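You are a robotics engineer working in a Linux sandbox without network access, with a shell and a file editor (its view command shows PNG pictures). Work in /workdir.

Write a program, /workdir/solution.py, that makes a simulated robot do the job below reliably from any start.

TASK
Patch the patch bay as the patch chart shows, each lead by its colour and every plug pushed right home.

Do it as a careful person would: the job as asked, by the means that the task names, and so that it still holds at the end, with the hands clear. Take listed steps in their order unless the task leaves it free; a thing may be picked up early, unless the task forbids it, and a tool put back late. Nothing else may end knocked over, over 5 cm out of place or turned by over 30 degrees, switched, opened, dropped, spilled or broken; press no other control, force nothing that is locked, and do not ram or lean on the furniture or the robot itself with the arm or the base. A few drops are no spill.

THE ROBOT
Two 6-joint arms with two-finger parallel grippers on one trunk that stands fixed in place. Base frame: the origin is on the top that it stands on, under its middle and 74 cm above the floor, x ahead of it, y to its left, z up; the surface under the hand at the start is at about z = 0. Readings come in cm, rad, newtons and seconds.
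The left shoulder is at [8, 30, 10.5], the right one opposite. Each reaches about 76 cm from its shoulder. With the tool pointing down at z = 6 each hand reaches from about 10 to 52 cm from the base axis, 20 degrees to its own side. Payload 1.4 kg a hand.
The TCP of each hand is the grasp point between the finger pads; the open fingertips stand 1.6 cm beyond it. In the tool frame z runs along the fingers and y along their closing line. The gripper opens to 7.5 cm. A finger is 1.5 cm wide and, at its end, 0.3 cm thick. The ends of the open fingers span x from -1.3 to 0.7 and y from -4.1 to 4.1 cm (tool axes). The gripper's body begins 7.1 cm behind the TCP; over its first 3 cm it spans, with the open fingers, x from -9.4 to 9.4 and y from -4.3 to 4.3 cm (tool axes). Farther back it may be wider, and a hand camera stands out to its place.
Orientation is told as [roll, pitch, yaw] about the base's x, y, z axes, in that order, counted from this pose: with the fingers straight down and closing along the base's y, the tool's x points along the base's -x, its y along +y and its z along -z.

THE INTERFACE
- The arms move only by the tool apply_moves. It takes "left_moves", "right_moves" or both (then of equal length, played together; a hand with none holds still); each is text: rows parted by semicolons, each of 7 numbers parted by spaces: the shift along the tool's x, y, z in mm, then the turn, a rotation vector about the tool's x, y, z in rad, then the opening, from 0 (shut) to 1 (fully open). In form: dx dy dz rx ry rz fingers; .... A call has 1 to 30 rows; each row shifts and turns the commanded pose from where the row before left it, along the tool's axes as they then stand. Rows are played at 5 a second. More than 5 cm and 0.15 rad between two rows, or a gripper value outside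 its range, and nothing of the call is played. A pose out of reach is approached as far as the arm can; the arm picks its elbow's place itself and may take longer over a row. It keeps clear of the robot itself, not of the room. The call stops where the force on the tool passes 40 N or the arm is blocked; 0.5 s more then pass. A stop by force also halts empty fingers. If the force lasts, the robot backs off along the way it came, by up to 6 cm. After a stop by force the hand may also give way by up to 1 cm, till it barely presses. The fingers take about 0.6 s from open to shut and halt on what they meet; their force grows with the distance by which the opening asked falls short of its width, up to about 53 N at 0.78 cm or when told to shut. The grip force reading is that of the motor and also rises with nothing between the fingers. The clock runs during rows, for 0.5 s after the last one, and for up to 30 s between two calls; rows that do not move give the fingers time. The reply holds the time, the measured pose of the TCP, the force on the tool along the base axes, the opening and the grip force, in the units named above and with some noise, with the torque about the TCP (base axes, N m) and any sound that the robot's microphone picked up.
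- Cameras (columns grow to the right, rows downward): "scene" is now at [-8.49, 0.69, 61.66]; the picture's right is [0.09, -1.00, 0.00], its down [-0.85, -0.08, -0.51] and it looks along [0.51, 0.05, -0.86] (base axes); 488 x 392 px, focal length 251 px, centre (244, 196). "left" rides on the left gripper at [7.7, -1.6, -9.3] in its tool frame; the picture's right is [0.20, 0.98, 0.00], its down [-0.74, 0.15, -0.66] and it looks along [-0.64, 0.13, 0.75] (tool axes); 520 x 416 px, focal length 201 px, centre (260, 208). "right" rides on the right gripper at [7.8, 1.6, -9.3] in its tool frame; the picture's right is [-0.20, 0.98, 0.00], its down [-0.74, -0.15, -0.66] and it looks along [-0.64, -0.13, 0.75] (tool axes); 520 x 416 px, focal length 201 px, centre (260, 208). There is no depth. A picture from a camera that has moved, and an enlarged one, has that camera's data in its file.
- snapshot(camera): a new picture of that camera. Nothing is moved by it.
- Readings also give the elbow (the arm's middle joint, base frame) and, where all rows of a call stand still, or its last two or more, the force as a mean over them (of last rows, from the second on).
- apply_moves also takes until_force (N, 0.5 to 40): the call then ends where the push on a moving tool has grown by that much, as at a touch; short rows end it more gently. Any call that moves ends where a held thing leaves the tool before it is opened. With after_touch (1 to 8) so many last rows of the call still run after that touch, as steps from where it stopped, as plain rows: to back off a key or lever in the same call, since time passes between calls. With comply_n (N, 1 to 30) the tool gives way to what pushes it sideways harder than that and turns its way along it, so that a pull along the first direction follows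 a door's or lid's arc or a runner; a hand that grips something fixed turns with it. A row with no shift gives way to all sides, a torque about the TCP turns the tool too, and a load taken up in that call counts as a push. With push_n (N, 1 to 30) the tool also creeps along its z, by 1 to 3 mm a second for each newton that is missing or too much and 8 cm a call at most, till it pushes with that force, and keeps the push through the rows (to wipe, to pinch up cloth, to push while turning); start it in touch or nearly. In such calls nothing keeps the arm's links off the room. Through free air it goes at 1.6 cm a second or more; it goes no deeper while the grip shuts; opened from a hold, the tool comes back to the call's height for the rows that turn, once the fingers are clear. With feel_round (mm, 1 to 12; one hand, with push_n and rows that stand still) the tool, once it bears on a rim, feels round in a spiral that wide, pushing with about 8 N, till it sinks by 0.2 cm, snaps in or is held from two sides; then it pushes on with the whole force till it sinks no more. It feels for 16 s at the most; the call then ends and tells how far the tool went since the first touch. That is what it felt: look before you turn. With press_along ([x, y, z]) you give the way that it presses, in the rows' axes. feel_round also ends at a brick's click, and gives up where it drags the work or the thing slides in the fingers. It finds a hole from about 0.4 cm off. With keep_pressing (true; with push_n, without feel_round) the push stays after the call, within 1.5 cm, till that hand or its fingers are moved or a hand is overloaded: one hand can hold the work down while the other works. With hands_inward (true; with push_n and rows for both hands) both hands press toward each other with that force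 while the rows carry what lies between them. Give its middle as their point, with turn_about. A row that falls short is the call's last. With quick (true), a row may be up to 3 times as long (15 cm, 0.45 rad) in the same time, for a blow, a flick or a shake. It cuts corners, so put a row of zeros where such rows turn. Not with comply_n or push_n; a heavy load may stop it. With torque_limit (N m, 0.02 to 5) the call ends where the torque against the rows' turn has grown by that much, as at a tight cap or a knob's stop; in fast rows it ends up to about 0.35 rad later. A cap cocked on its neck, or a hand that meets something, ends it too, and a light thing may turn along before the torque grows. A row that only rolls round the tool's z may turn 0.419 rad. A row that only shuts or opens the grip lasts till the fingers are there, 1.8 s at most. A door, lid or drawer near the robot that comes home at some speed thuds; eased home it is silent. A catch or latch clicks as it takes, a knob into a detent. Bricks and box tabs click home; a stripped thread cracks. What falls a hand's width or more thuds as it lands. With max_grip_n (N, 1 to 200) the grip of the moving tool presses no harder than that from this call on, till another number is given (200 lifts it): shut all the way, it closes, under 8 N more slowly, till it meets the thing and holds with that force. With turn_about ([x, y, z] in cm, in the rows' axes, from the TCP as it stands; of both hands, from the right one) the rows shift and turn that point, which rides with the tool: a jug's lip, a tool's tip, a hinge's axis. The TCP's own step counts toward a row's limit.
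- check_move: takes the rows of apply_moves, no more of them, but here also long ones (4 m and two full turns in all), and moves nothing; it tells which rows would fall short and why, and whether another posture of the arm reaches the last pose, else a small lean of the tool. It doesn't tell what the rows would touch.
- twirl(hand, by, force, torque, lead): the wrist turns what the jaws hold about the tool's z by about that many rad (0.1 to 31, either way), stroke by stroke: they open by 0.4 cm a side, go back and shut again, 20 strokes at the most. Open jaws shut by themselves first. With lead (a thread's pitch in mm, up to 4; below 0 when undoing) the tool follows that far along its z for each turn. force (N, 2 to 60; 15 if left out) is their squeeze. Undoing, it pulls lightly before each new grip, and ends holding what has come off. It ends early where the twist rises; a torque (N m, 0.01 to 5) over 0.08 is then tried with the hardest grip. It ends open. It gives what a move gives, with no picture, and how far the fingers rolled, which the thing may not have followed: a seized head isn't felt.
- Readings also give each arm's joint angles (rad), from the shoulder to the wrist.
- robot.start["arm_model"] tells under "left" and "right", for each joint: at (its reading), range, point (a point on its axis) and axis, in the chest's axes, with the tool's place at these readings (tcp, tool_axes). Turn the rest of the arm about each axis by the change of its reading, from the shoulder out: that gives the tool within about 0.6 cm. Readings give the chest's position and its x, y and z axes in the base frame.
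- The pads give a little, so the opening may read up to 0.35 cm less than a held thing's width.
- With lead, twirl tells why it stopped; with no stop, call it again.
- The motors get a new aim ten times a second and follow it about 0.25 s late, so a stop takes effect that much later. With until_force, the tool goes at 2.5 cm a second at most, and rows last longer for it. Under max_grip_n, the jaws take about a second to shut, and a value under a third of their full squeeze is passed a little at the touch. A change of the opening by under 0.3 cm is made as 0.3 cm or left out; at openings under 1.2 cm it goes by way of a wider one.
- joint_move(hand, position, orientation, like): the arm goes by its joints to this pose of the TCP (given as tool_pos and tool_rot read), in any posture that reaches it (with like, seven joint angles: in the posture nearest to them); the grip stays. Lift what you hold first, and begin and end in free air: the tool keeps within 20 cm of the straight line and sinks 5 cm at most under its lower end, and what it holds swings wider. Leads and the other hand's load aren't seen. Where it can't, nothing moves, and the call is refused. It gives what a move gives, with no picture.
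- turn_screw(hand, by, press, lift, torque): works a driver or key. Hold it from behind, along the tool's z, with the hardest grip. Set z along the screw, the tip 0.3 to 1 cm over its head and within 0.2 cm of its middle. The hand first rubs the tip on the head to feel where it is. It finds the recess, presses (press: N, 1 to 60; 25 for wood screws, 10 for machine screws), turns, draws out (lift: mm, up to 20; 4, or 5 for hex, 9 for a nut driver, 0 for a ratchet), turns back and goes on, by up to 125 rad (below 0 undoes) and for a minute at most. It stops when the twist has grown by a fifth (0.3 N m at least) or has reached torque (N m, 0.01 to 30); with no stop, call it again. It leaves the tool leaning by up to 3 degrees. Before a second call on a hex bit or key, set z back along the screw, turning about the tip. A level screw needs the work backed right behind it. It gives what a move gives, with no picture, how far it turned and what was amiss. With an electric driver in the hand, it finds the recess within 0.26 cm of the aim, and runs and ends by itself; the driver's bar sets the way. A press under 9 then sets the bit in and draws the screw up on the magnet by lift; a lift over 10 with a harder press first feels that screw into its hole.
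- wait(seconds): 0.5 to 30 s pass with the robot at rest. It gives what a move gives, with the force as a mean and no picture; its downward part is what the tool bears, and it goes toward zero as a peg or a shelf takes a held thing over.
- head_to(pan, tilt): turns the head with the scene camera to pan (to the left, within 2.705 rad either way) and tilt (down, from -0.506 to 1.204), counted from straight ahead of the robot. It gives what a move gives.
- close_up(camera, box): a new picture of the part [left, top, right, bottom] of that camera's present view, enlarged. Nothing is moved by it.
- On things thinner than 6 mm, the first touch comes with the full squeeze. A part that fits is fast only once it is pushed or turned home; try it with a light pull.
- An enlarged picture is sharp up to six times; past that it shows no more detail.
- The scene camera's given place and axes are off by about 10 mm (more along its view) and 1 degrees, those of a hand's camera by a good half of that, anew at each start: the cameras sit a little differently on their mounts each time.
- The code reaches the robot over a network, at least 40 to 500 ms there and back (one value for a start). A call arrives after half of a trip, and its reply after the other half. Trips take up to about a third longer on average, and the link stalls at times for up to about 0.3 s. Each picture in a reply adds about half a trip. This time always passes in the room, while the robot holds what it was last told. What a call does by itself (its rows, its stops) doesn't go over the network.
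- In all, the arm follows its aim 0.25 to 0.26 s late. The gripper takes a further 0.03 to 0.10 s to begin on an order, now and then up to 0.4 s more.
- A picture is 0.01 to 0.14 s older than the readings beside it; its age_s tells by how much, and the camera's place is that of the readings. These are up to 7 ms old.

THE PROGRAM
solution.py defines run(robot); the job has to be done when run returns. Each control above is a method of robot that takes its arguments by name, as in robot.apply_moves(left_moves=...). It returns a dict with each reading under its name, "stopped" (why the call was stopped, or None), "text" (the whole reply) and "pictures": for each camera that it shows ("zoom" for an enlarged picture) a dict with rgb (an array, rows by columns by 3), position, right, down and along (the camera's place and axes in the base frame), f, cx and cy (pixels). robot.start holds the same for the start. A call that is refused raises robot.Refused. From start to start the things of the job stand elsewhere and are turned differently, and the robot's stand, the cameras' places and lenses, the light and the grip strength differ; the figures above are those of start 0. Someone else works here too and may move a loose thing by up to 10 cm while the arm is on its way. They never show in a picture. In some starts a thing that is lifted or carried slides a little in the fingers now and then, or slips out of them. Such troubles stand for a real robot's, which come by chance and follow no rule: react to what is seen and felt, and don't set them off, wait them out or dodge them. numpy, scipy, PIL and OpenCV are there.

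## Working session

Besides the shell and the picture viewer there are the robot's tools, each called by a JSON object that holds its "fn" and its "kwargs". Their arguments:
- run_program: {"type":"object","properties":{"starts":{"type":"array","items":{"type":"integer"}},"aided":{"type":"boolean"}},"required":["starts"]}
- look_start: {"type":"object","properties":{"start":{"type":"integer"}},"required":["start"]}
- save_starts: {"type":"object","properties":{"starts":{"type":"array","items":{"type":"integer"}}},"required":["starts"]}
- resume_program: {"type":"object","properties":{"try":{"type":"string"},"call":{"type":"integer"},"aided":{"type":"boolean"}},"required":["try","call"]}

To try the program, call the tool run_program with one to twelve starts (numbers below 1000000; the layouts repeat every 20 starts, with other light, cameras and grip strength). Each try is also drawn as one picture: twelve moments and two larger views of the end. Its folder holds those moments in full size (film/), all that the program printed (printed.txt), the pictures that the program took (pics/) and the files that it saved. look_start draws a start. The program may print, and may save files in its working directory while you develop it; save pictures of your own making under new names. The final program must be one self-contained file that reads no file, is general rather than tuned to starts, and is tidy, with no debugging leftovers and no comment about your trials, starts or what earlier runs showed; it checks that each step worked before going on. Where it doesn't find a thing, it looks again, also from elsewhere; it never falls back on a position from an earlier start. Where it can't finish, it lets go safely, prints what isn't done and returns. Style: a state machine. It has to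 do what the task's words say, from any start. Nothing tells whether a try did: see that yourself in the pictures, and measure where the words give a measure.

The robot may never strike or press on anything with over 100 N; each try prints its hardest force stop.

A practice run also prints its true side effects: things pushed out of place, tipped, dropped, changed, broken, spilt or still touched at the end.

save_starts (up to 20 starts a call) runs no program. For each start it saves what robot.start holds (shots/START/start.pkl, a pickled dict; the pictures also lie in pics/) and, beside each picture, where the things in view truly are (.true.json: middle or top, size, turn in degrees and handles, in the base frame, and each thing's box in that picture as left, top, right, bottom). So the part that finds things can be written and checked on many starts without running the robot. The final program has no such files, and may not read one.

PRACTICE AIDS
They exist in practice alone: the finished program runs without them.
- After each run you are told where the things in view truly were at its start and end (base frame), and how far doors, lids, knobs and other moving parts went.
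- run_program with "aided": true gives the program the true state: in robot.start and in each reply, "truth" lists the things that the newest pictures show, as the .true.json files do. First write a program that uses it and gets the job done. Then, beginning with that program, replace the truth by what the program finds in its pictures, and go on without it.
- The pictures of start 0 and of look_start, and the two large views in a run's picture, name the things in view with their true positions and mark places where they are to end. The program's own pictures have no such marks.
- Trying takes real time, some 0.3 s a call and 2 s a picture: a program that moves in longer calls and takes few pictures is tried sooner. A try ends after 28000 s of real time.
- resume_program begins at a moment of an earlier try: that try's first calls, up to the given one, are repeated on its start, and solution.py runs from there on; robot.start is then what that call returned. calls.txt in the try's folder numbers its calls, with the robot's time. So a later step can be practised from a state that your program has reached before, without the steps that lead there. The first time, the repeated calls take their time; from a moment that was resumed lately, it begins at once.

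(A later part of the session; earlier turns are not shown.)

View /workdir/v/a.png

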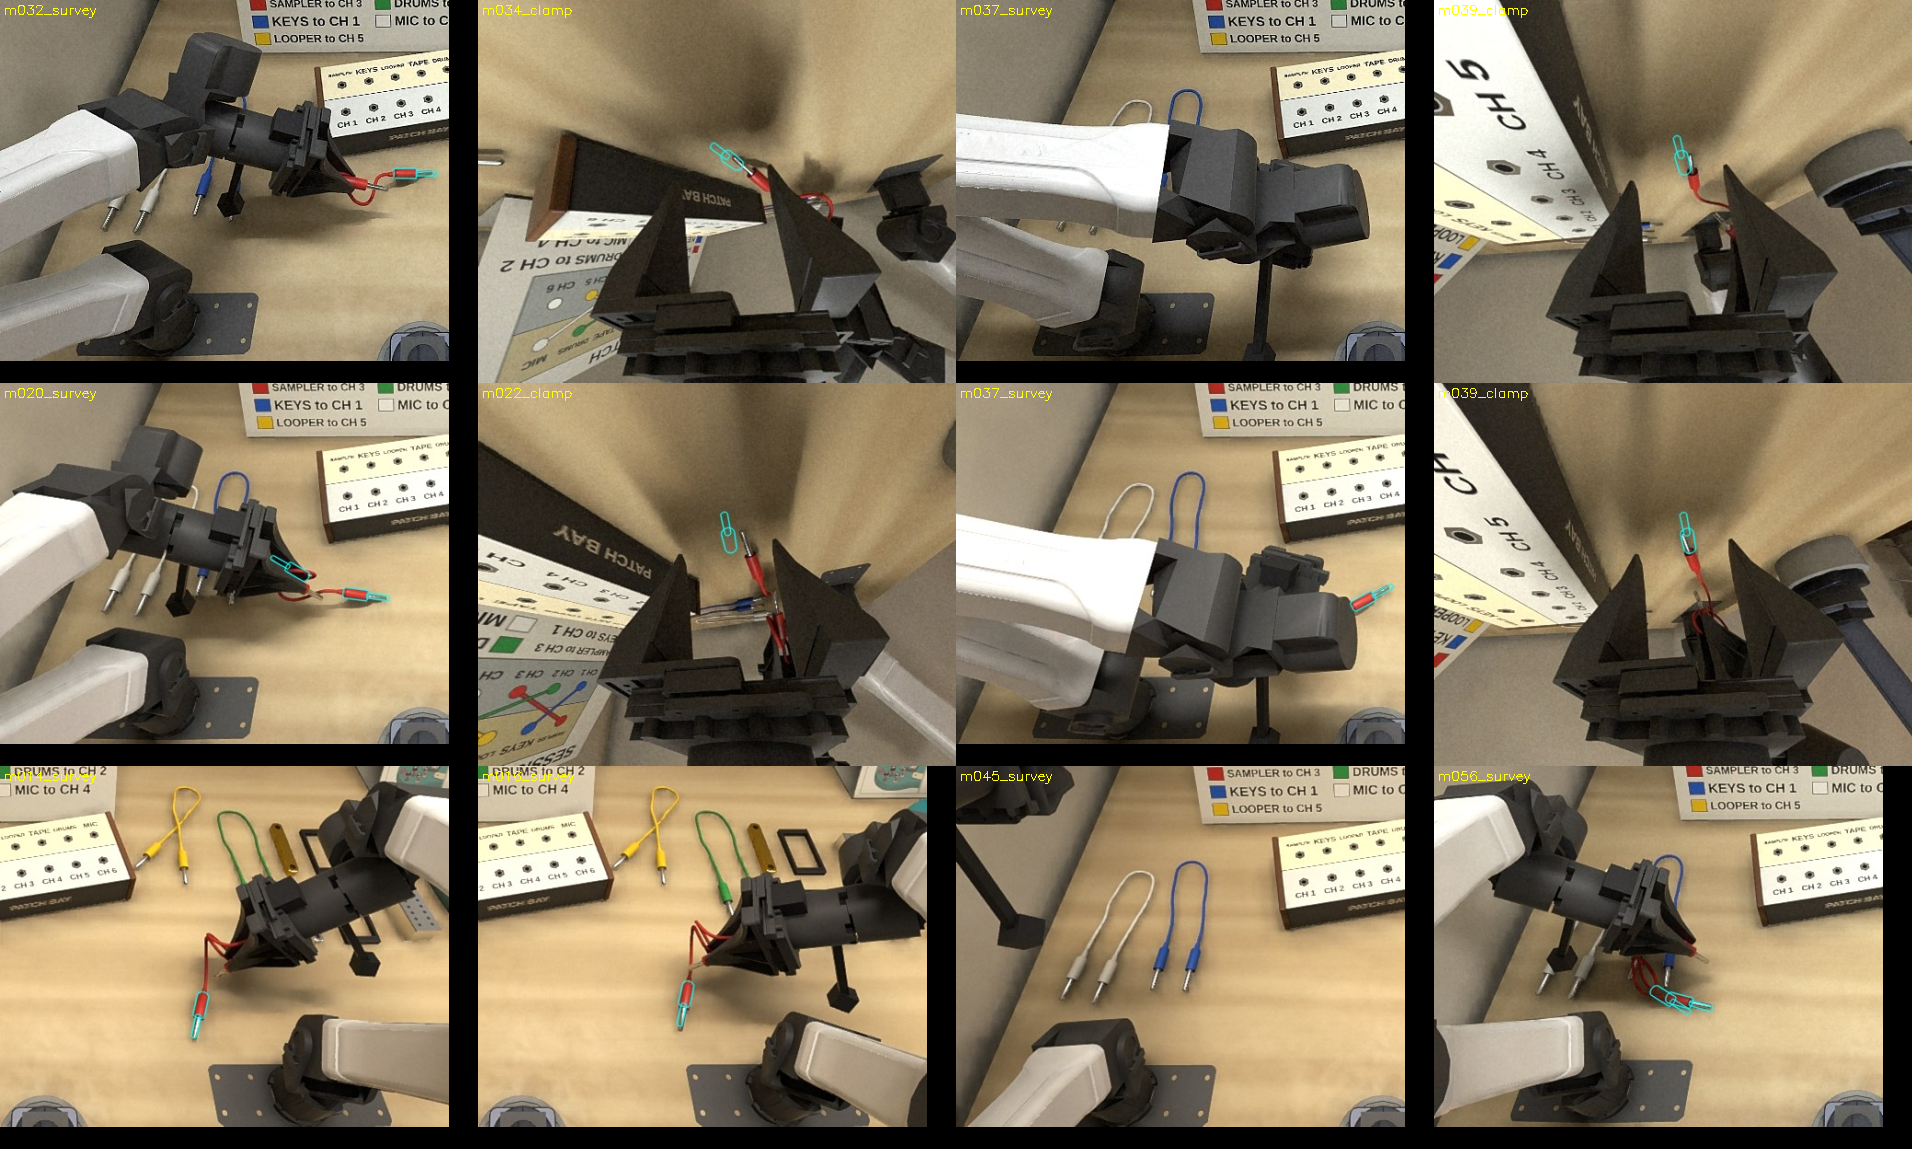

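```bash
cd /workdir && cp -r src src_045 && wc -l src/* && cat src/k_job.py
```

```text
    83 src/a_head.py
    99 src/b_view.py
   265 src/c_plug.py
   107 src/d_bay.py
    96 src/e_chart.py
   253 src/f_arm.py
   534 src/g_plan.py
   352 src/h_eyes.py
   787 src/k_job.py
    33 src/x_debug.py
  2609 total
# ---------------------------------------------------------------- the job

OVER_ARCHES = 7.0                      # the height over the panel from which a tip comes down between the patched leads
LOOKOUTS = ((40, 25, -75), (20, 14, -10), (26, 30, 0))      # x, y and bearing from which the left hand looks round
PIN_WIDTH, BARREL_WIDTH = (0.3, 0.8), (1.0, 1.55)           # what the fingers read when they hold these
CABLE_WIDTH = 0.42                     # and the most that they read on a cable
TRIES = 26                             # setbacks that one lead may cost
STRIKES = 5                            # setbacks in a row before the hands lay their plugs down


class State(enum.Enum):
    SET_UP = enum.auto()
    SURVEY = enum.auto()
    SEARCH = enum.auto()
    APPROACH = enum.auto()
    PICK = enum.auto()
    FREE = enum.auto()
    SHIFT = enum.auto()
    OFFER = enum.auto()
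    TAKE = enum.auto()
    DRAW = enum.auto()
    STRETCH = enum.auto()
    AIM = enum.auto()
    ENTER = enum.auto()
    PRESS = enum.auto()
    REGRIP = enum.auto()
    PULL = enum.auto()
    RELEASE = enum.auto()
    REVISIT = enum.auto()
    RECOVER = enum.auto()
    DONE = enum.auto()


class Patcher:
    """The state machine. Each state is a method that returns the next one."""

    def __init__(self, robot):
        self.link = Link(robot)
        self.arms = {arm.side: arm for arm in (Arm(self.link, 'left'), Arm(self.link, 'right'))}
        self.giver, self.taker = self.arms.values()
        self.room = Room(self.arms)
        self.head = self.chart = self.print_ = None
        self.setbacks = Counter()      # by colour
        self.strikes = 0
        self.sides = {}                # the side from which a lead was last picked up, by colour
        self.catches = {}              # where a lead is caught under the bay, by colour
        self.fumbles = Counter()       # tries at the loose plug of a lead that is half patched, by colour
        self.proud = {}                # jacks whose plug isn't known to be home, and how often it was revisited
        self.pinched = Counter()       # by jack, how often something has kept a plug from going home
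        self.discord = np.zeros(3)     # how far the left hand finds a plug from where the right one reads it
        # The lead in hand: its colour, the plug to pick and how, where the rest of it lies and how it was laid out.
        self.colour = self.plug = self.by_pin = self.grasp = self.bias = self.end = self.laid = self.meeting = None
        # The plug being plugged in: its jack, the hand's bearing, and how deep it is in.
        self.jack = self.held = self.target = self.yaw = self.depth = self.regripped = None

    def run(self):
        state = State.SET_UP
        while state is not State.DONE:
            note('=====', state.name, self.colour, self.jack, self.link.readings['clock'])  #DBG
            try:
                state = getattr(self, state.name.lower())()
            except self.link.troubles as trouble:
                print(f'{state.name}: {trouble}')
                note('SETBACK', state.name, trouble)  #DBG
                self.setbacks[self.colour] += 1
                self.strikes += getattr(trouble, 'strikes', 1)
                self.room.vary(self.setbacks[self.colour])
                state = State.RECOVER
        self.report()

    def report(self):
        if self.chart is None:
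            print('Not done: the bay and its chart were not made out, so nothing is patched.')
            return
        left = [f'{colour} in {("back", "front")[row]} jack {column + 1}'
                for colour in self.chart for row, column in self.open_jacks(colour)]
        left += [f'the plug in {("back", "front")[row]} jack {column + 1} pushed home' for row, column in self.proud]
        print('Not done: ' + ', '.join(left) if left else 'All leads are patched.')

    # -- what is known

    def open_jacks(self, colour):
        return [jack for jack in enumerate(self.chart[colour]) if jack not in self.room.seated]

    def plugged_jack(self, colour):
        return next((jack for jack, other in self.room.seated.items() if other == colour), None)

    def tether(self, arm):
        """The rear of the present lead's other plug, if that is plugged in or in the other hand."""
        other, jack = self.arms[-arm.side], self.plugged_jack(self.colour)
        if other.load is not None:
            return rear(placed(other.load, other.pose))
        return None if jack is None else self.room.mouth(jack) + 2 * BARREL_HALF * UP

    def leash(self, arm):
        """The point that holds the present lead, and how far from it the hand may lay its plug."""
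        if self.colour in self.catches:
            return self.catches[self.colour], flat_distance(self.catches[self.colour], arm.pose.p) - 1
        return (arm.pose.p, np.inf) if self.tether(arm) is None else (self.tether(arm), TETHER - 4)

    def pickers(self, colour):
        """The sides that may pick a lead up: those whose other hand reaches its jacks well."""
        merits = {side: min(plugging_way(self.room, self.arms[-side], jack)[0] for jack in self.open_jacks(colour))
                  for side in self.arms}
        return [side for side in merits if merits[side] > max(merits.values()) - 2.5]

    def onward(self):
        """The state that follows from what the hands hold."""
        if self.taker.load is None:
            return State.SURVEY if self.giver.load is None else State.OFFER
        unheld = self.giver.load is None and self.plugged_jack(self.colour) is None
        return State.DRAW if unheld and self.setbacks[self.colour] < TRIES - 6 else State.AIM

    def check_grip(self, arm, width):
        if not width[0] < arm.gap < width[1]:
            arm.load = None
            raise Setback(f"the {arm.hand} hand hasn't got the {self.colour} plug: its fingers are {arm.gap} cm apart")

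    # -- moving about

    def is_parked(self, arm):
        return np.linalg.norm(arm.pose.p - parked(arm.side).p) < 3

    def travel(self, arm, goal, then=()):
        """Takes a hand to a pose by the best way that the robot allows."""
        first = steps(arm.pose, ready(arm.side), 3.0, 0.13) if self.is_parked(arm) else []
        way = route(self.room, arm, first[-1] if first else arm.pose, goal, allowed=lambda way: arm.reaches(first + way))
        arm.follow([*first, *way, *then])

    def carry(self, goal):
        """Takes the taker to a pose at the bay. The giver comes along if it holds the lead's other plug."""
        if self.giver.load is None:
            self.travel(self.taker, goal)
            return
        self.check_grip(self.giver, PIN_WIDTH)
        wait = waiting_pose(self.room, self.giver, [goal, self.target.pose(self.held.plug, self.yaw, -2.0)])
        note('wait', wait.p, wait.R[:, 2])  #DBG
        self.link.follow(in_step({arm: route(self.room, arm, arm.pose, pose, alone=True)
                                  for arm, pose in ((self.giver, wait), (self.taker, goal))}))

    def park(self, arm):
        if not self.is_parked(arm):
            self.travel(arm, ready(arm.side), steps(ready(arm.side), parked(arm.side), 3.0, 0.13))

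    def back_off(self, arm, shift):
        """A short straight move, as far as it doesn't take the arm's links into anything."""
        def space(pose):
            return self.room.space(Figure(arm.side, pose, arm.gap).body)

        least, way = min(space(arm.pose) - 0.2, 0.5), steps(arm.pose, eased(arm.side, shifted(arm.pose, shift)), 2.0, 0.12)
        arm.follow(list(itertools.takewhile(lambda pose: space(pose) > least, way)) or [arm.pose])

    def lay_down(self, arm):
        """Puts the hand's plug on the table where it can be picked up again."""
        lay = resting_pose(self.room, arm.side, arm.pose, arm.load, self.pickers(self.colour), *self.leash(arm))
        if lay is None:
            raise Setback('there is no free place for the plug')
        self.travel(arm, shifted(lay, 2.5 * UP))
        arm.glide(lay, 1.0)
        arm.grip(BARREL_GAP)
        arm.load = None
        self.back_off(arm, 4 * UP)

    # -- finding out what to do next

    def set_up(self):
        """Clears the view, then reads the bay and the chart."""
        for arm in self.arms.values():
            self.park(arm)
            for lean in (-0.3, -0.3, None):
                if calibrate(arm) or lean is None:
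                    break
                arm.glide(Pose(arm.pose.p, arm.pose.R @ turn([0, -lean, 0])))
        self.head = Head(self.link, HEAD_TILT - 0.08 * self.setbacks[None])
        panel, view = self.head.find_bay(blank_print(), JACK_PATCHES)
        self.print_ = top_view(view, view.grey, panel, PRINT_HALF, PRINT_SCALE)[0]
        self.room.bay = self.head.set_level(panel)
        self.room.edges = [table_edge(self.head.lens, side) for side in (1, -1)]
        self.chart, self.room.board = self.head.read_chart()
        print('Chart (back jack, front jack):', {colour: (a + 1, b + 1) for colour, (a, b) in self.chart.items()})
        note('edges', self.room.edges, 'board', self.room.board.p, self.room.board.R[:, 0])  #DBG
        return State.SURVEY

    def survey(self):
        """Checks the bay, finds the loose plugs and chooses the next one."""
        self.colour, self.strikes = None, 0
        for arm in self.arms.values():
            self.park(arm)
        self.check_bay()
        wanted = [colour for colour in self.chart if self.open_jacks(colour) and self.setbacks[colour] < TRIES]
        for self.jack, visits in self.proud.items():
            if visits < (1 if wanted else 4):
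                self.colour = self.room.seated[self.jack]
                self.set_giver(-max(self.arms, key=lambda side: plugging_way(self.room, self.arms[side], self.jack)[0]))
                return State.REVISIT
        if not wanted:
            return State.DONE
        self.room.vary(0)
        self.find_loose()
        self.find_catches()
        begun = [colour for colour in wanted if self.plugged_jack(colour) is not None]
        if self.choose(begun or wanted):
            return State.APPROACH
        self.colour = min(begun or wanted, key=lambda colour: self.setbacks[colour])
        if not begun:
            return State.SEARCH
        # The loose plug is out of reach or sight: its lead is unplugged to draw it into the open.
        self.jack, self.fumbles[self.colour] = self.plugged_jack(self.colour), 0
        self.proud.pop(self.jack, None)
        self.set_giver(self.sides[self.colour])
        self.setbacks[self.colour] += 1
        return State.REVISIT

    def set_giver(self, side):
        self.giver, self.taker = self.arms[side], self.arms[-side]

    def check_bay(self):
        """Finds the bay again, and takes a jack that shows empty off the list of those done."""
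        panel, view = self.head.find_bay(self.print_, JACK_PATCHES + LABEL_PATCHES, self.room.bay)
        self.room.bay = level_pose(panel)
        mark(view, 'bay', panel=panel, whole=True)  #DBG
        for jack in list(self.room.seated):
            patch = (*JACKS[jack][:2], 1.0, 1.0)
            worths = match_patches(view, self.print_, [patch], panel, 0.25)[2]
            if worths.max(initial=0) > 0.85:
                print(f'The {self.room.seated.pop(jack)} plug has come out of its jack.')
                note('NOTE came out', jack)  #DBG
                self.proud.pop(jack, None)

    def find_loose(self):
        """Lists the plugs that the head sees lying about."""
        views = [self.head.look(np.array([[x, y * side, 0] for x in (8, 50) for y in (-4, 50)])) for side in (1, -1)]
        self.room.loose = []
        for colour in filter(self.open_jacks, self.chart):
            # A gleam on a dark gripper can look like a white plug.
            plugs = best_apart([plug for view in views for plug in lying_plugs(view, self.room, colour)
                                if colour != 'white' or sample(view.grey, view.project(plug.centre)) > -0.58])
            self.room.loose += [(colour, plug) for plug in plugs if self.may_be(colour, plug)][:len(self.open_jacks(colour))]
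        for view in views: mark(view, 'survey', [p for _, p in self.room.loose], whole=True)  #DBG
        note('loose', [(c[0], p.centre.round(1).tolist(), round(bearing(p.axis)), round(p.score, 2)) for c, p in self.room.loose])  #DBG

    def may_be(self, colour, plug):
        """Whether a plug that seems to lie there can be the loose one of its lead."""
        if colour == self.colour and self.taker.load is not None:
            return flat_distance(plug.centre, self.taker.pose.p) < CABLE
        jack = self.plugged_jack(colour)
        return jack is None or flat_distance(plug.centre, self.room.mouth(jack)) < CABLE

    def find_catches(self):
        """Notes which of the leads that lie as they were found run under the bay."""
        for colour in set(self.chart) - set(self.sides):
            found = [self.room.catch(plug) for other, plug in self.room.loose if other == colour]
            place, length = max(found, key=lambda catch: catch[1], default=(None, 0))
            self.catches.pop(colour, None)
            if length > 0:
                self.catches[colour] = place
        note('catches', self.catches)  #DBG

    def choose(self, wanted):
        """Settles on a loose plug and a hand for it: caught leads first, then near ones."""
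        choices = []
        for colour in wanted:
            caught, begun, pickers = colour in self.catches, self.plugged_jack(colour) is not None, self.pickers(colour)
            plugs = [plug for other, plug in self.room.loose if other == colour and self.fumbles[colour] < 2]
            self.room.vary(self.setbacks[colour])
            for k, (plug, by_pin) in enumerate(itertools.product(plugs, {begun, not caught})):
                grasp = best_grasp(self.room, plug, pickers if by_pin else self.arms, by_pin)
                if grasp is None:
                    continue
                end = next((other.centre for other in plugs if other is not plug), plug.centre)
                cost = grasp.cost + 0.7 * self.setbacks[colour] + 12 * max(0.6 - plug.score, 0) + 4 * self.room.whims[-1 - k]
                if caught:
                    cost += 0.3 * flat_distance(plug.centre, self.catches[colour]) - 12
                else:
                    # The lead's bend turns with the plug, and its other end should not come round toward the bay.
                    swings_back = grasp.side * (end - plug.centre) @ np.cross(plug.axis, UP) > 0
                    cost += 5 * (not by_pin) + 2 * swings_back - 3 * (colour in self.sides) + 0.08 * abs(plug.centre + end)[1]
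                choices.append((cost, colour, plug, by_pin, grasp.side, end))
        if choices:
< truncated lines 292-510 >
...       arm = self.taker
        self.check_grip(arm, BARREL_WIDTH)
        if self.room.from_bay(arm.pose.p * [1, 1, 0] + UP) < 2:
            self.back_off(arm, UP * max(HANG_Z - 8 - arm.pose.p[2], 1))
        last = within(self.plug, self.laid) if self.laid and self.plug.score > 0.55 else None
        others = [plug for colour, plug in self.room.loose if colour != self.colour]
        way = drawing_way(self.room, arm, others, last) or drawing_way(self.room, arm, others, None)
        if not way:
            return State.AIM
        (hang, low, end), laid = way
        likely = placed(last or Plug(SPAN * heading(0), heading(0), 0.0), laid)._replace(score=0.0)
        note('draw', hang.p, round(bearing(hang.R[:, 2])), end.p, round(bearing(-end.R[:, 0])), end.R[:, 2], 'likely', likely.centre, last is not None)  #DBG
        hoist = [arm.pose, *route(self.room, arm, arm.pose, hang)]
        hoist = [pose for a, b in zip(hoist, hoist[1:]) for pose in steps(a, b, 1.6, 0.12)]
        # It goes up in stages, so that a lead that is hooked somewhere is noticed before it drags the bay.
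        for first in range(0, len(hoist), 8):
            arm.follow(hoist[first:first + 8])
        arm.follow([hang] * 10)
        arm.follow(sweep(arm.side, hang, low, 1.5) + sweep(arm.side, low, end, 1.5))
        self.check_grip(arm, BARREL_WIDTH)
        self.end, self.by_pin, self.laid = end.p, True, laid
        if self.find_drawn(likely) or self.plug is likely:
            arm.follow(sweep(arm.side, arm.pose, leaning_pose(self.room, arm, laid.R[:, 0]), 1.5))
            if self.find_drawn(likely):
                return State.STRETCH
        return State.APPROACH

    def find_drawn(self, likely):
        """Finds the loose plug of the lead that is laid out. Tells whether the taker is too near for it to be picked."""
        self.find_loose()
        self.plug = max([plug for colour, plug in self.room.loose if colour == self.colour], default=likely,
                        key=lambda plug: plug.score - 0.02 * min(flat_distance(plug.centre, likely.centre), 8))
        note('drawn', self.plug.centre - likely.centre, round(bearing(self.plug.axis) - bearing(likely.axis)), within(self.plug, self.laid).centre)  #DBG
        return (flat_distance(self.plug.centre, self.laid.p) < CRAMPED
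                and best_grasp(self.room, self.plug, [self.giver.side], True, 1.5) is None)

    def stretch(self):
        """Pulls the bend out of a lead that keeps its loose plug too near the taker."""
        arm, away = self.giver, self.laid.R[:, 0]
        grasp = clamping_way(self.room, arm.side, self.plug, away)
        far, back = stretching_way(self.room, grasp, self.plug, away)
        note('stretch', grasp.gap, grasp.pose.p, grasp.pose.R[:, 2], far.p, back.p, far.R[:, 2], 'clear', self.room.clearance(arm.side, grasp.pose, grasp.gap))  #DBG
        arm.opening, above = grasp.gap / STROKE, shifted(grasp.pose, UP)
        self.travel(arm, backed_off(grasp.pose))
        mark(arm.look().placed(arm.pose), 'clamp', [self.plug], whole=True)  #DBG
        arm.follow(steps(arm.pose, above, 1.0, 0.06) + steps(above, shifted(grasp.pose, -0.2 * UP), 0.4, 0.06), free=False)
        arm.grip(0)
        self.check_grip(arm, (PIN_WIDTH[0], grasp.gap))
        arm.follow([above, *steps(above, far, 1.0, 0.06), *[far] * 15], free=False)
        mark(self.head.look(np.array([[10, -20, 0], [30, 20, 0]])), 'stretched', whole=True)  #DBG
        arm.glide(back, 0.8, free=False)
        arm.grip(LOOKING_GAP)
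        left = placed(within(self.plug, grasp.pose), back)
        self.back_off(arm, 6 * UP + 4 * away)
        self.check_grip(self.taker, BARREL_WIDTH)
        if self.find_drawn(Plug(left.centre - 0.3 * UP, left.axis, 0.0)):
            raise Setback(f'the {self.colour} lead springs back')
        return State.APPROACH

    # -- plugging in

    def find_jack(self):
        """Finds the panel from a little way off, then takes the hand high over the jack."""
        held, target, arm = self.held, self.target, self.taker
        for back in (7, 10, 4, 13):
            self.yaw = plugging_way(self.room, arm, self.jack, held.plug)[1]
            if leeway(joints_for(arm.side, target.pose(held.plug, self.yaw, -PIN_LENGTH))) < 0:
                raise Setback(f"the {arm.hand} hand doesn't reach the jack", STRIKES)
            aside = -back * heading(self.yaw) @ target.panel.R.T
            self.carry(eased(arm.side, target.pose(held.plug, self.yaw, OVER_ARCHES, aside)))
            if arm.load is not None:
                held.measure()
                arm.load = held.plug
            expected = target.mouth
            if not target.search():
                continue
            self.room.bay = level_pose(target.panel)
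            if flat_distance(target.mouth, expected) < 4:
                self.carry(eased(arm.side, target.pose(held.plug, self.yaw, OVER_ARCHES)))
                return
        raise Setback("the hand's camera doesn't find the panel")

    def aim(self):
        """Brings the plug's tip square over a jack: first the one on the taker's side, which twists the lead less."""
        self.jack = max(self.open_jacks(self.colour), key=lambda jack: self.taker.side * JACKS[jack][1])
        self.target = Target(self.taker, self.room, self.print_, self.jack)
        self.find_jack()
        self.held.measure()
        if not self.held.views:
            raise Setback(f"the {self.colour} plug isn't to be seen in the fingers")
        return State.ENTER

    def come_down(self, aside=0.0):
        """Lowers the tip to just over the jack, or a place beside it, setting it right on the way.

        It comes straight down: a cable that the pin pushed along would end up under the barrel's rim.
        """
        held, target, arm = self.held, self.target, self.taker

        def lower(*heights):
            poses = [arm.pose] + [eased(arm.side, target.pose(held.plug, self.yaw, height, aside)) for height in heights]
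            arm.follow([pose for a, b in zip(poses, poses[1:]) for pose in steps(a, b, 0.9, 0.05)])

        for _ in range(6):
            if not target.look(held):
                self.find_jack()
                continue
            off = target.offset(held.tip) - aside
            if off[2] > 4.5 or not held.views:
                lower(max(off[2] - 0.6, 2.2), 2.2)
                held.measure()
            elif np.linalg.norm(off[:2]) < 0.22 + 0.2 * np.linalg.norm(aside) and off[2] < 1.1:
                return
            else:
                lower(1.4, 1.0, 0.7)

    def brush(self, quarter):
        """Draws the pin across the jack, between its neighbours, to push any cable off it."""
        side = 2.5 * heading(bearing(self.target.panel.R[:, 0]) + 90 * quarter - 45)
        self.come_down(side)
        way = [(0.3, 1), *((0.15, share) for share in np.linspace(1, -1, 10)), (0.6, -0.8), (0.7, -0.4), (0.7, -0.1), (0.7, 0)]
        self.taker.follow([self.target.pose(self.held.plug, self.yaw, height, share * side) for height, share in way], free=False)

    def enter(self):
        """Sets the tip into the jack's mouth. After a miss it aims the other way."""
        held, target, arm = self.held, self.target, self.taker
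        self.link.snapped, self.regripped, aside = False, False, np.zeros(3)
        for attempt in range(6):
            if attempt in (2, 5) or attempt == 0 and self.pinched[self.jack]:
                self.brush(self.pinched[self.jack] + attempt)
            self.come_down()
            arm.follow([target.pose(held.plug, self.yaw, height, aside) for height in (0.45, 0.3, 0, -0.3, -0.7, -1.1)], free=False)
            target.look(held)
            self.depth = target.depth(held.plug)
            if self.depth > 0.5 and np.linalg.norm(target.offset(held.root)[:2]) < 0.8:
                self.room.seated[self.jack], self.proud[self.jack], arm.load = self.colour, 0, None
                return State.PRESS
            aside = (aside - 0.6 * target.offset(held.tip)) * [1, 1, 0] + 0.04 * attempt * heading(137 * attempt)
            aside *= 0.33 / max(np.linalg.norm(aside), 0.33)
            self.back_off(arm, 2.5 * UP)
            held.measure()
        raise Setback(f"the {self.colour} plug doesn't find its jack", 3)

    def press(self):
        """Rocks the plug about the jack's mouth under a growing push till it is heard to snap home."""
        held, arm, tip, least = self.held, self.taker, self.held.tip, self.depth - 0.5
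        # The arm bends under the push, so the panel seems to be elsewhere for that long.
        target = copy.copy(self.target)
        # The hardest pushes could squash a cable under the barrel, so they are left for a plug that has stalled often.
        for push in PUSHES[:max(self.pinched[self.jack], 1) + 2]:
            upright = target.pose(held.plug, self.yaw, -min(self.depth + 1.2, PIN_LENGTH + 0.2))
            rocks = [np.radians(4) * heading(45 * k) for k in range(9)]
            path = [Pose(target.mouth + turn(w) @ (upright.p - target.mouth), turn(w) @ upright.R)
                    for w in (np.zeros(3), *rocks, np.zeros(3))]
            arm.follow(path, free=False, push=-push * UP)
            target.look(held, creeping=True)
            # The hand has sunk as far as the plug, but for what the plug may have slid in the fingers.
            least = max(least, -target.offset(tip)[2] - 0.9)
            self.depth = max(target.depth(held.plug), least)
            note('press', push, 'snap' * self.link.snapped, round(least, 2), round(self.depth, 2))  #DBG
            if self.link.snapped:
                return State.RELEASE
            if push > PUSHES[0] and self.depth < 1.4:
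                return State.PULL
            if arm.gap < BARREL_WIDTH[0] or (held.tip - tip) @ held.plug.axis < -0.7:
                break
        return State.PULL if self.regripped else State.REGRIP

    def regrip(self):
        """Lets go of a plug that has stalled in its jack, which also frees a cable that the fingers held down."""
        self.taker.relax()
        self.taker.grip(LETTING_GAP)
        return self.grip_standing(np.clip(self.depth, 0.8, 2.8))

    def grip_standing(self, depth):
        """Takes hold of the plug that stands about so deep in the jack. Gives the next state."""
        held, target, arm = self.held, self.target, self.taker
        self.regripped = True
        for miss in range(3):
            if miss:
                arm.grip(LOOKING_GAP)
            target.look()
            arm.settle(target.pose(HELD, self.yaw, 0.2 - depth - 0.3 * miss))
            arm.grip(0)
            if BARREL_WIDTH[0] < arm.gap < BARREL_WIDTH[1]:
                break
        if arm.gap < PIN_WIDTH[1]:
            self.unseat()
        self.check_grip(arm, BARREL_WIDTH)
        target.look()
        held.plug, held.views = target.standing(depth), []
        target.look(held, creeping=True)
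        self.depth = np.clip(target.depth(held.plug), depth - 0.8, PIN_LENGTH)
        held.plug = target.standing(self.depth)
        return State.PRESS if self.jack in self.proud else State.PULL

    def unseat(self):
        del self.room.seated[self.jack]
        self.proud.pop(self.jack, None)

    def pull(self):
        """Draws the plug out of its jack: it doesn't go home, or its lead has to be laid anew."""
        held, target, arm = self.held, self.target, self.taker
        stuck = self.jack in self.proud
        self.proud.setdefault(self.jack, 0)
        arm.relax()
        for height in (3.0, 6.0):
            arm.glide(eased(arm.side, target.pose(held.plug, self.yaw, height)), 0.7, free=False)
            arm.relax()
            self.check_grip(arm, BARREL_WIDTH)
            if target.offset(held.tip)[2] > 0.3:
                break
        else:
            raise Setback(f"the {self.colour} plug doesn't come out")
        self.unseat()
        arm.load = held.plug
        if stuck:
            self.pinched[self.jack] += 1
            raise Setback(f"the {self.colour} plug doesn't go home")
        return State.DRAW

    def release(self):
        """Lets go of the plug that is home."""
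        arm = self.taker
        del self.proud[self.jack]
        self.strikes = 0
        arm.relax()
        arm.grip(LETTING_GAP)
        self.target.look(self.held, True); note('released', round(self.target.depth(self.held.plug), 2))  #DBG
        self.back_off(arm, arm.pose.R @ [0, 0, -3.0] + 4 * UP)
        return self.onward()

    def revisit(self):
        """Comes down with open fingers round a plug that stands in its jack."""
        arm = self.taker
        arm.opening, self.link.snapped = LOOKING_GAP / STROKE, False
        if self.jack in self.proud:
            self.proud[self.jack] += 1
        self.held, self.target = Held(arm, self.colour, HELD), Target(arm, self.room, self.print_, self.jack)
        self.find_jack()
        for height in (1.5, -1.0):
            if not self.target.look():
                raise Setback("the hand's camera has lost the panel")
            arm.glide(self.target.pose(HELD, self.yaw, height), 0.8)
        return self.grip_standing(2.8)

    # -- after a setback

    def recover(self):
        """Goes on with the plugs that are still held. After too many setbacks they are laid on the table."""
        go_on = self.strikes < STRIKES and self.setbacks[self.colour] < TRIES
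        widths = {self.giver: PIN_WIDTH, self.taker: BARREL_WIDTH}
        for arm in sorted(widths, key=lambda arm: arm.load is not None):
            self.attempt(arm.relax)
            if arm.load is not None and arm.gap > PIN_WIDTH[0]:
                if self.room.from_bay(placed(arm.load, arm.pose).centre) < TIP + 1:
                    self.attempt(self.back_off, arm, 4.5 * UP)
                if go_on and widths[arm][0] < arm.gap < widths[arm][1]:
                    continue
                self.attempt(self.lay_down, arm)
            arm.load = None
            self.retire(arm)
        if self.setbacks[None] >= STRIKES:
            return State.DONE
        return State.SET_UP if self.chart is None else self.onward()

    def retire(self, arm):
        """Opens a hand and parks it, in whatever way works."""
        if self.is_parked(arm):
            return
        self.attempt(arm.grip, LETTING_GAP)
        outward = heading(bearing(arm.pose.p - SHOULDER * [1, arm.side, 1]))
        if not self.attempt(self.back_off, arm, arm.pose.R @ [0.5, 0, -5.0]):
            self.attempt(self.back_off, arm, 5 * outward + 2 * UP)
        if not self.attempt(self.park, arm):
            self.attempt(arm.swing_to, parked(arm.side))

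    def attempt(self, action, *arguments):
        """Tells whether an action worked."""
        try:
            action(*arguments)
        except self.link.troubles as trouble:
            print(f'RECOVER: {trouble}')
            note('NOTE recover', action.__name__, str(trouble)[:50])  #DBG
            return False
        return True


def run(robot):
    Patcher(robot).run()
```

```bash
cd /workdir && sed -n 288,512p src/k_job.py
```

```text
        for arm in self.arms.values():
            for x, y, yaw in LOOKOUTS:
                self.travel(arm, eased(arm.side, Pose(np.array([x, y * arm.side, 15.0]), tool_axes(yaw * arm.side, 0))))
                view = arm.look().placed(arm.pose)
                self.room.loose = [(colour, plug) for colour, plug in self.room.loose if colour != self.colour]
                self.room.loose += [(self.colour, plug) for plug in lying_plugs(view, self.room, self.colour)[:2]]
                mark(view, 'search', [p for _, p in self.room.loose])  #DBG
                if self.choose([self.colour]):
                    self.park(self.taker)
                    return State.APPROACH
            self.park(arm)
        raise Setback(f'no {self.colour} plug is in view and within reach')

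    # -- picking up

    def plan_grasp(self):
        """The grasp in the hand's own readings, which are off from the room by `bias`."""
        plug = self.plug._replace(centre=self.plug.centre - self.bias)
        for self.by_pin in (True, False) if self.by_pin and self.tether(self.giver) is None else (self.by_pin,):
            self.grasp = best_grasp(self.room, plug, [self.giver.side], self.by_pin, 0.0)
            if self.grasp is not None:
                note('grasp', self.by_pin, round(self.grasp.cost, 1), self.giver.hand, self.grasp.pose.p, self.grasp.pose.R[:, 2], self.grasp.gap, 'bias', self.bias)  #DBG
                return shifted(self.grasp.pose, self.bias)
        raise Setback(f'the {self.colour} plug lies where the {self.giver.hand} hand cannot take it')

    def adopt_plug(self, seen):
        """Takes the hand's sight of the chosen plug for the last one; a small difference is put down to the readings."""
        bias = (self.bias + seen.centre - self.plug.centre) * [1, 1, 0]
        self.bias = bias if np.linalg.norm(bias) < 2.2 else np.zeros(3)
        self.room.loose = [(colour, plug) for colour, plug in self.room.loose if plug is not self.plug]
        self.plug = seen

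    def approach(self):
        """Brings the hand over the plug, and follows the plug if it has been moved."""
        arm = self.giver
        arm.opening, self.bias = LOOKING_GAP / STROKE, np.zeros(3)
        for _ in range(3):
            pose = self.plan_grasp()
            hovers = [eased(arm.side, shifted(pose, pose.R @ [x, 0, z])) for x, z in ((-3.5, -7), (0, -7), (2, -7), (0, -11))]
            self.travel(arm, max(hovers, key=lambda hover: min(self.room.clearance(arm.side, hover, LOOKING_GAP), 1.5)))
            view, expected = arm.look().placed(arm.pose), self.plug
            found = [plug for plug in lying_plugs(view, self.room, self.colour, expected.centre, 13) if self.may_be(self.colour, plug)]
            mark(view, 'hover', found, whole=True, colour=self.colour, guess=expected)  #DBG
            note('hover', [((p.centre - expected.centre).round(1).tolist(), round(bearing(p.axis)), round(p.score, 2)) for p in found])  #DBG
            if not any(flat_distance(plug.centre, expected.centre) < 3 for plug in found):
                found += filter(None, [sight_lying(arm, self.colour, expected)])
            if not found:
                break
            seen = max(found, key=lambda plug: plug.score - 0.1 * min(flat_distance(plug.centre, expected.centre), 4))
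            stayed = flat_distance(seen.centre, expected.centre) < 3 and abs(seen.axis @ expected.axis) > 0.85
            self.adopt_plug(seen._replace(axis=np.sign(seen.axis @ expected.axis) * seen.axis) if stayed else seen)
            if stayed:
                return State.PICK
        raise Setback(f"the {self.colour} plug isn't where it was seen")

    def line_up(self):
        """Holds the hand just over the plug till a close look agrees with where it is; gives the grasp."""
        arm, pose = self.giver, self.plan_grasp()
        for _ in range(3):
            above = shifted(pose, -2.5 * pose.R[:, 2])
            if self.room.clearance(arm.side, shifted(above, -self.bias), LOOKING_GAP) < 0:
                arm.opening = self.grasp.gap / STROKE
            if np.linalg.norm(rotvec(arm.pose.R.T @ pose.R)) > 0.6:
                self.travel(arm, eased(arm.side, shifted(above, 2 * UP)))
            arm.glide(above, 2.0)
            seen = sight_lying(arm, self.colour, self.plug)
            if seen is None:
                raise Setback(f"the {self.colour} plug isn't under the hand")
            self.adopt_plug(seen)
            pose = self.plan_grasp()
            if np.linalg.norm(pose.p - 2.5 * pose.R[:, 2] - arm.pose.p) < 1.8 and np.linalg.norm(rotvec(arm.pose.R.T @ pose.R)) < 0.3:
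                break
        return pose

    def pinch(self, pose, inward):
        """Comes down to a grasp and shuts the fingers, `inward` cm farther from the plug's tip."""
        arm, ahead = self.giver, heading(bearing(self.plug.axis))
        arm.opening, goal = self.grasp.gap / STROKE, shifted(pose, -inward * ahead)
        near = shifted(goal, 1.8 * (UP if self.by_pin else -pose.R[:, 2]))
        arm.follow(steps(arm.pose, near, 0.6, 0.06) + steps(near, shifted(goal, -0.3 * UP), 0.6, 0.06), free=False)
        if not self.by_pin:
            arm.relax()
        arm.grip(0)
        for _ in range(2):
            if self.by_pin and PIN_WIDTH[1] <= arm.gap < BARREL_WIDTH[1]:
                # The fingers' slanted edges have met the barrel.
                arm.grip(self.grasp.gap)
                goal = shifted(goal, 0.55 * ahead)
                arm.follow([shifted(goal, 0.6 * UP), shifted(goal, 0.6 * UP), goal, shifted(goal, -0.3 * UP)], free=False)
                arm.grip(0)

    def pick(self):
        """Takes the plug by its pin, or by its barrel if it first has to be freed or laid elsewhere."""
        arm = self.giver
        for miss in range(2):
            if miss:
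                arm.grip(LOOKING_GAP)
            pose = self.line_up()
            self.pinch(pose, self.by_pin * (0.5 * miss + 0.4 * (self.plug.axis[2] < -0.15)))
            if arm.gap > CABLE_WIDTH:
                break
        width = (CABLE_WIDTH, PIN_WIDTH[1]) if self.by_pin else BARREL_WIDTH
        self.check_grip(arm, width)
        arm.load, self.sides[self.colour] = within(self.plug, pose), arm.side
        self.back_off(arm, 2.2 * UP - 0.5 * pose.R[:, 2])
        self.check_grip(arm, width)
        if self.by_pin:
            self.strikes = 0
            return self.onward()
        return State.FREE if self.colour in self.catches else State.SHIFT

    def free(self):
        """Draws the lead out from under the bay. It is free once it follows the hand without holding it back."""
        arm = self.giver
        path = way_out(self.room, arm.side, arm.pose, arm.load, self.catches[self.colour])
        arm.follow(path, free=False)
        held_back = np.linalg.norm(arm.pose.p - path[-1].p)
        note('free', self.catches[self.colour], path[0].p, path[-1].p, held_back)  #DBG
        arm.relax()
        self.check_grip(arm, BARREL_WIDTH)
        if held_back < 2 and np.linalg.norm(arm.pose.p - self.catches[self.colour]) > CABLE - 5:
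            del self.catches[self.colour]
        return State.SHIFT

    def shift(self):
        """Lays the giver's plug where its pin can be taken."""
        self.lay_down(self.giver)
        self.setbacks[self.colour] += 0.5
        return State.SURVEY

    # -- handing over

    def offer(self):
        """Trails the lead to the front, from under any other, and stands its plug up between the hands."""
        arm, tether = self.giver, self.tether(self.giver)
        self.check_grip(arm, PIN_WIDTH)
        if not self.is_parked(self.taker):
            self.travel(self.taker, ready(self.taker.side))
        end = self.end if tether is None else tether
        way = meeting(self.room, arm.side, arm.load, end, tether is not None, -arm.side * self.discord)
        note('meeting', way.give.p, way.yaws[0])  #DBG
        x, y, z = arm.pose.p
        front = eased(arm.side, Pose(np.array([min(x, way.give.p[0]), np.clip(y, -20, 20), z]), arm.pose.R))
        with contextlib.suppress(Snag):
            if (tether is None and flat_distance(front.p, arm.pose.p) > 3 and leeway(joints_for(arm.side, front)) > 0.04
                    and self.room.clearance(arm.side, front, arm.gap, arm.load) > 1):
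                self.travel(arm, front)
            self.travel(arm, way.give)
        self.check_grip(arm, PIN_WIDTH)
        if np.linalg.norm(arm.pose.p - way.give.p) > 2 and tether is None:
            self.catches[self.colour] = self.room.catch(self.plug)[0]
            return State.SHIFT
        self.meeting, self.end = way, way.give.p
        return State.TAKE

    def close_in(self, yaw, gap):
        """Shuts the taker's fingers round the offered barrel. Gives the plug in its axes, or None after backing off."""
        taker, offered = self.taker, placed(self.giver.load, self.giver.pose)
        plug = offered._replace(centre=offered.centre + taker.side * self.discord)
        goal = planned = barrel_hold(plug, yaw)
        taker.opening = 1.0
        self.travel(taker, stand_off(planned, 5))
        for look, distance in enumerate((2.2, 0, 0, 0, 0)):
            plug = sight_offered(taker, self.colour, plug._replace(axis=unit(plug.axis + offered.axis)), 1.0 if look else 2.8)
            if plug is None:
                break
            if look < 2:
                self.discord += 0.6 * (taker.side * (plug.centre - offered.centre) - self.discord)
            taker.opening = gap / STROKE
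            seen = within(plug, taker.pose)
            note('offer', *seen[:2])  #DBG
            if np.all(np.abs(seen.centre - HOLD) < np.array([0.35, 0.3, 0.3]) + 0.1 * max(look - 2, 0)):
                taker.grip(0)
                if BARREL_WIDTH[0] < taker.gap < BARREL_WIDTH[1]:
                    return seen._replace(centre=seen.centre * [1, 0, 1], axis=unit(seen.axis * [1, 0, 1]))
                note('NOTE gap', taker.gap)  #DBG
                taker.grip(gap)
                break
            if look > 2 and np.linalg.norm(taker.pose.p - goal.p) > 0.9:
                note('NOTE stalled')  #DBG
                break
            x, _, z = within(plug, planned).axis
            hold = barrel_hold(plug, yaw, np.clip(np.degrees(np.arctan2(x, z)), HOLD_ANGLE - 5, HOLD_ANGLE + 6))
            goal = stand_off(hold, distance)
            taker.glide(goal, 1.0)
        taker.glide(stand_off(planned, 5), 1.5)
        return None

    def take(self):
        """The taker takes the plug by its barrel, and the giver makes room."""
        giver, taker = self.giver, self.taker
        # Wide fingers pass a cable that leans aside, but take in one that hangs down again, and may meet the giver's.
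        wide = LOOKING_GAP if self.plugged_jack(self.colour) is None else WIDE_GAP
        for yaw, gap in zip(self.meeting.yaws, (wide, BARREL_GAP, LOOKING_GAP)):
            self.check_grip(giver, PIN_WIDTH)
            seen = self.close_in(yaw, gap)
            if seen is not None:
                break
        else:
            raise Setback(f"the {taker.hand} hand doesn't get round the {self.colour} plug", 2)
        giver.grip(LETTING_GAP)
        giver.load, taker.load, self.laid, self.strikes = None, seen, None, 0
        self.held = Held(taker, self.colour, seen)
        giver.glide(backed_off(giver.pose), 2.0)
        self.park(giver)
        self.held.measure()
        return self.onward()

    def draw(self):
        """Lifts the lead till it hangs free and lays it out straight, so that the giver can pick its second plug."""
        arm = self.taker
        self.check_grip(arm, BARREL_WIDTH)
        if self.room.from_bay(arm.pose.p * [1, 1, 0] + UP) < 2:
            self.back_off(arm, UP * max(HANG_Z - 8 - arm.pose.p[2], 1))
        last = within(self.plug, self.laid) if self.laid and self.plug.score > 0.55 else None
        others = [plug for colour, plug in self.room.loose if colour != self.colour]
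        way = drawing_way(self.room, arm, others, last) or drawing_way(self.room, arm, others, None)
        if not way:
            return State.AIM
        (hang, low, end), laid = way
        likely = placed(last or Plug(SPAN * heading(0), heading(0), 0.0), laid)._replace(score=0.0)
        note('draw', hang.p, round(bearing(hang.R[:, 2])), end.p, round(bearing(-end.R[:, 0])), end.R[:, 2], 'likely', likely.centre, last is not None)  #DBG
        hoist = [arm.pose, *route(self.room, arm, arm.pose, hang)]
        hoist = [pose for a, b in zip(hoist, hoist[1:]) for pose in steps(a, b, 1.6, 0.12)]
        # It goes up in stages, so that a lead that is hooked somewhere is noticed before it drags the bay.
```

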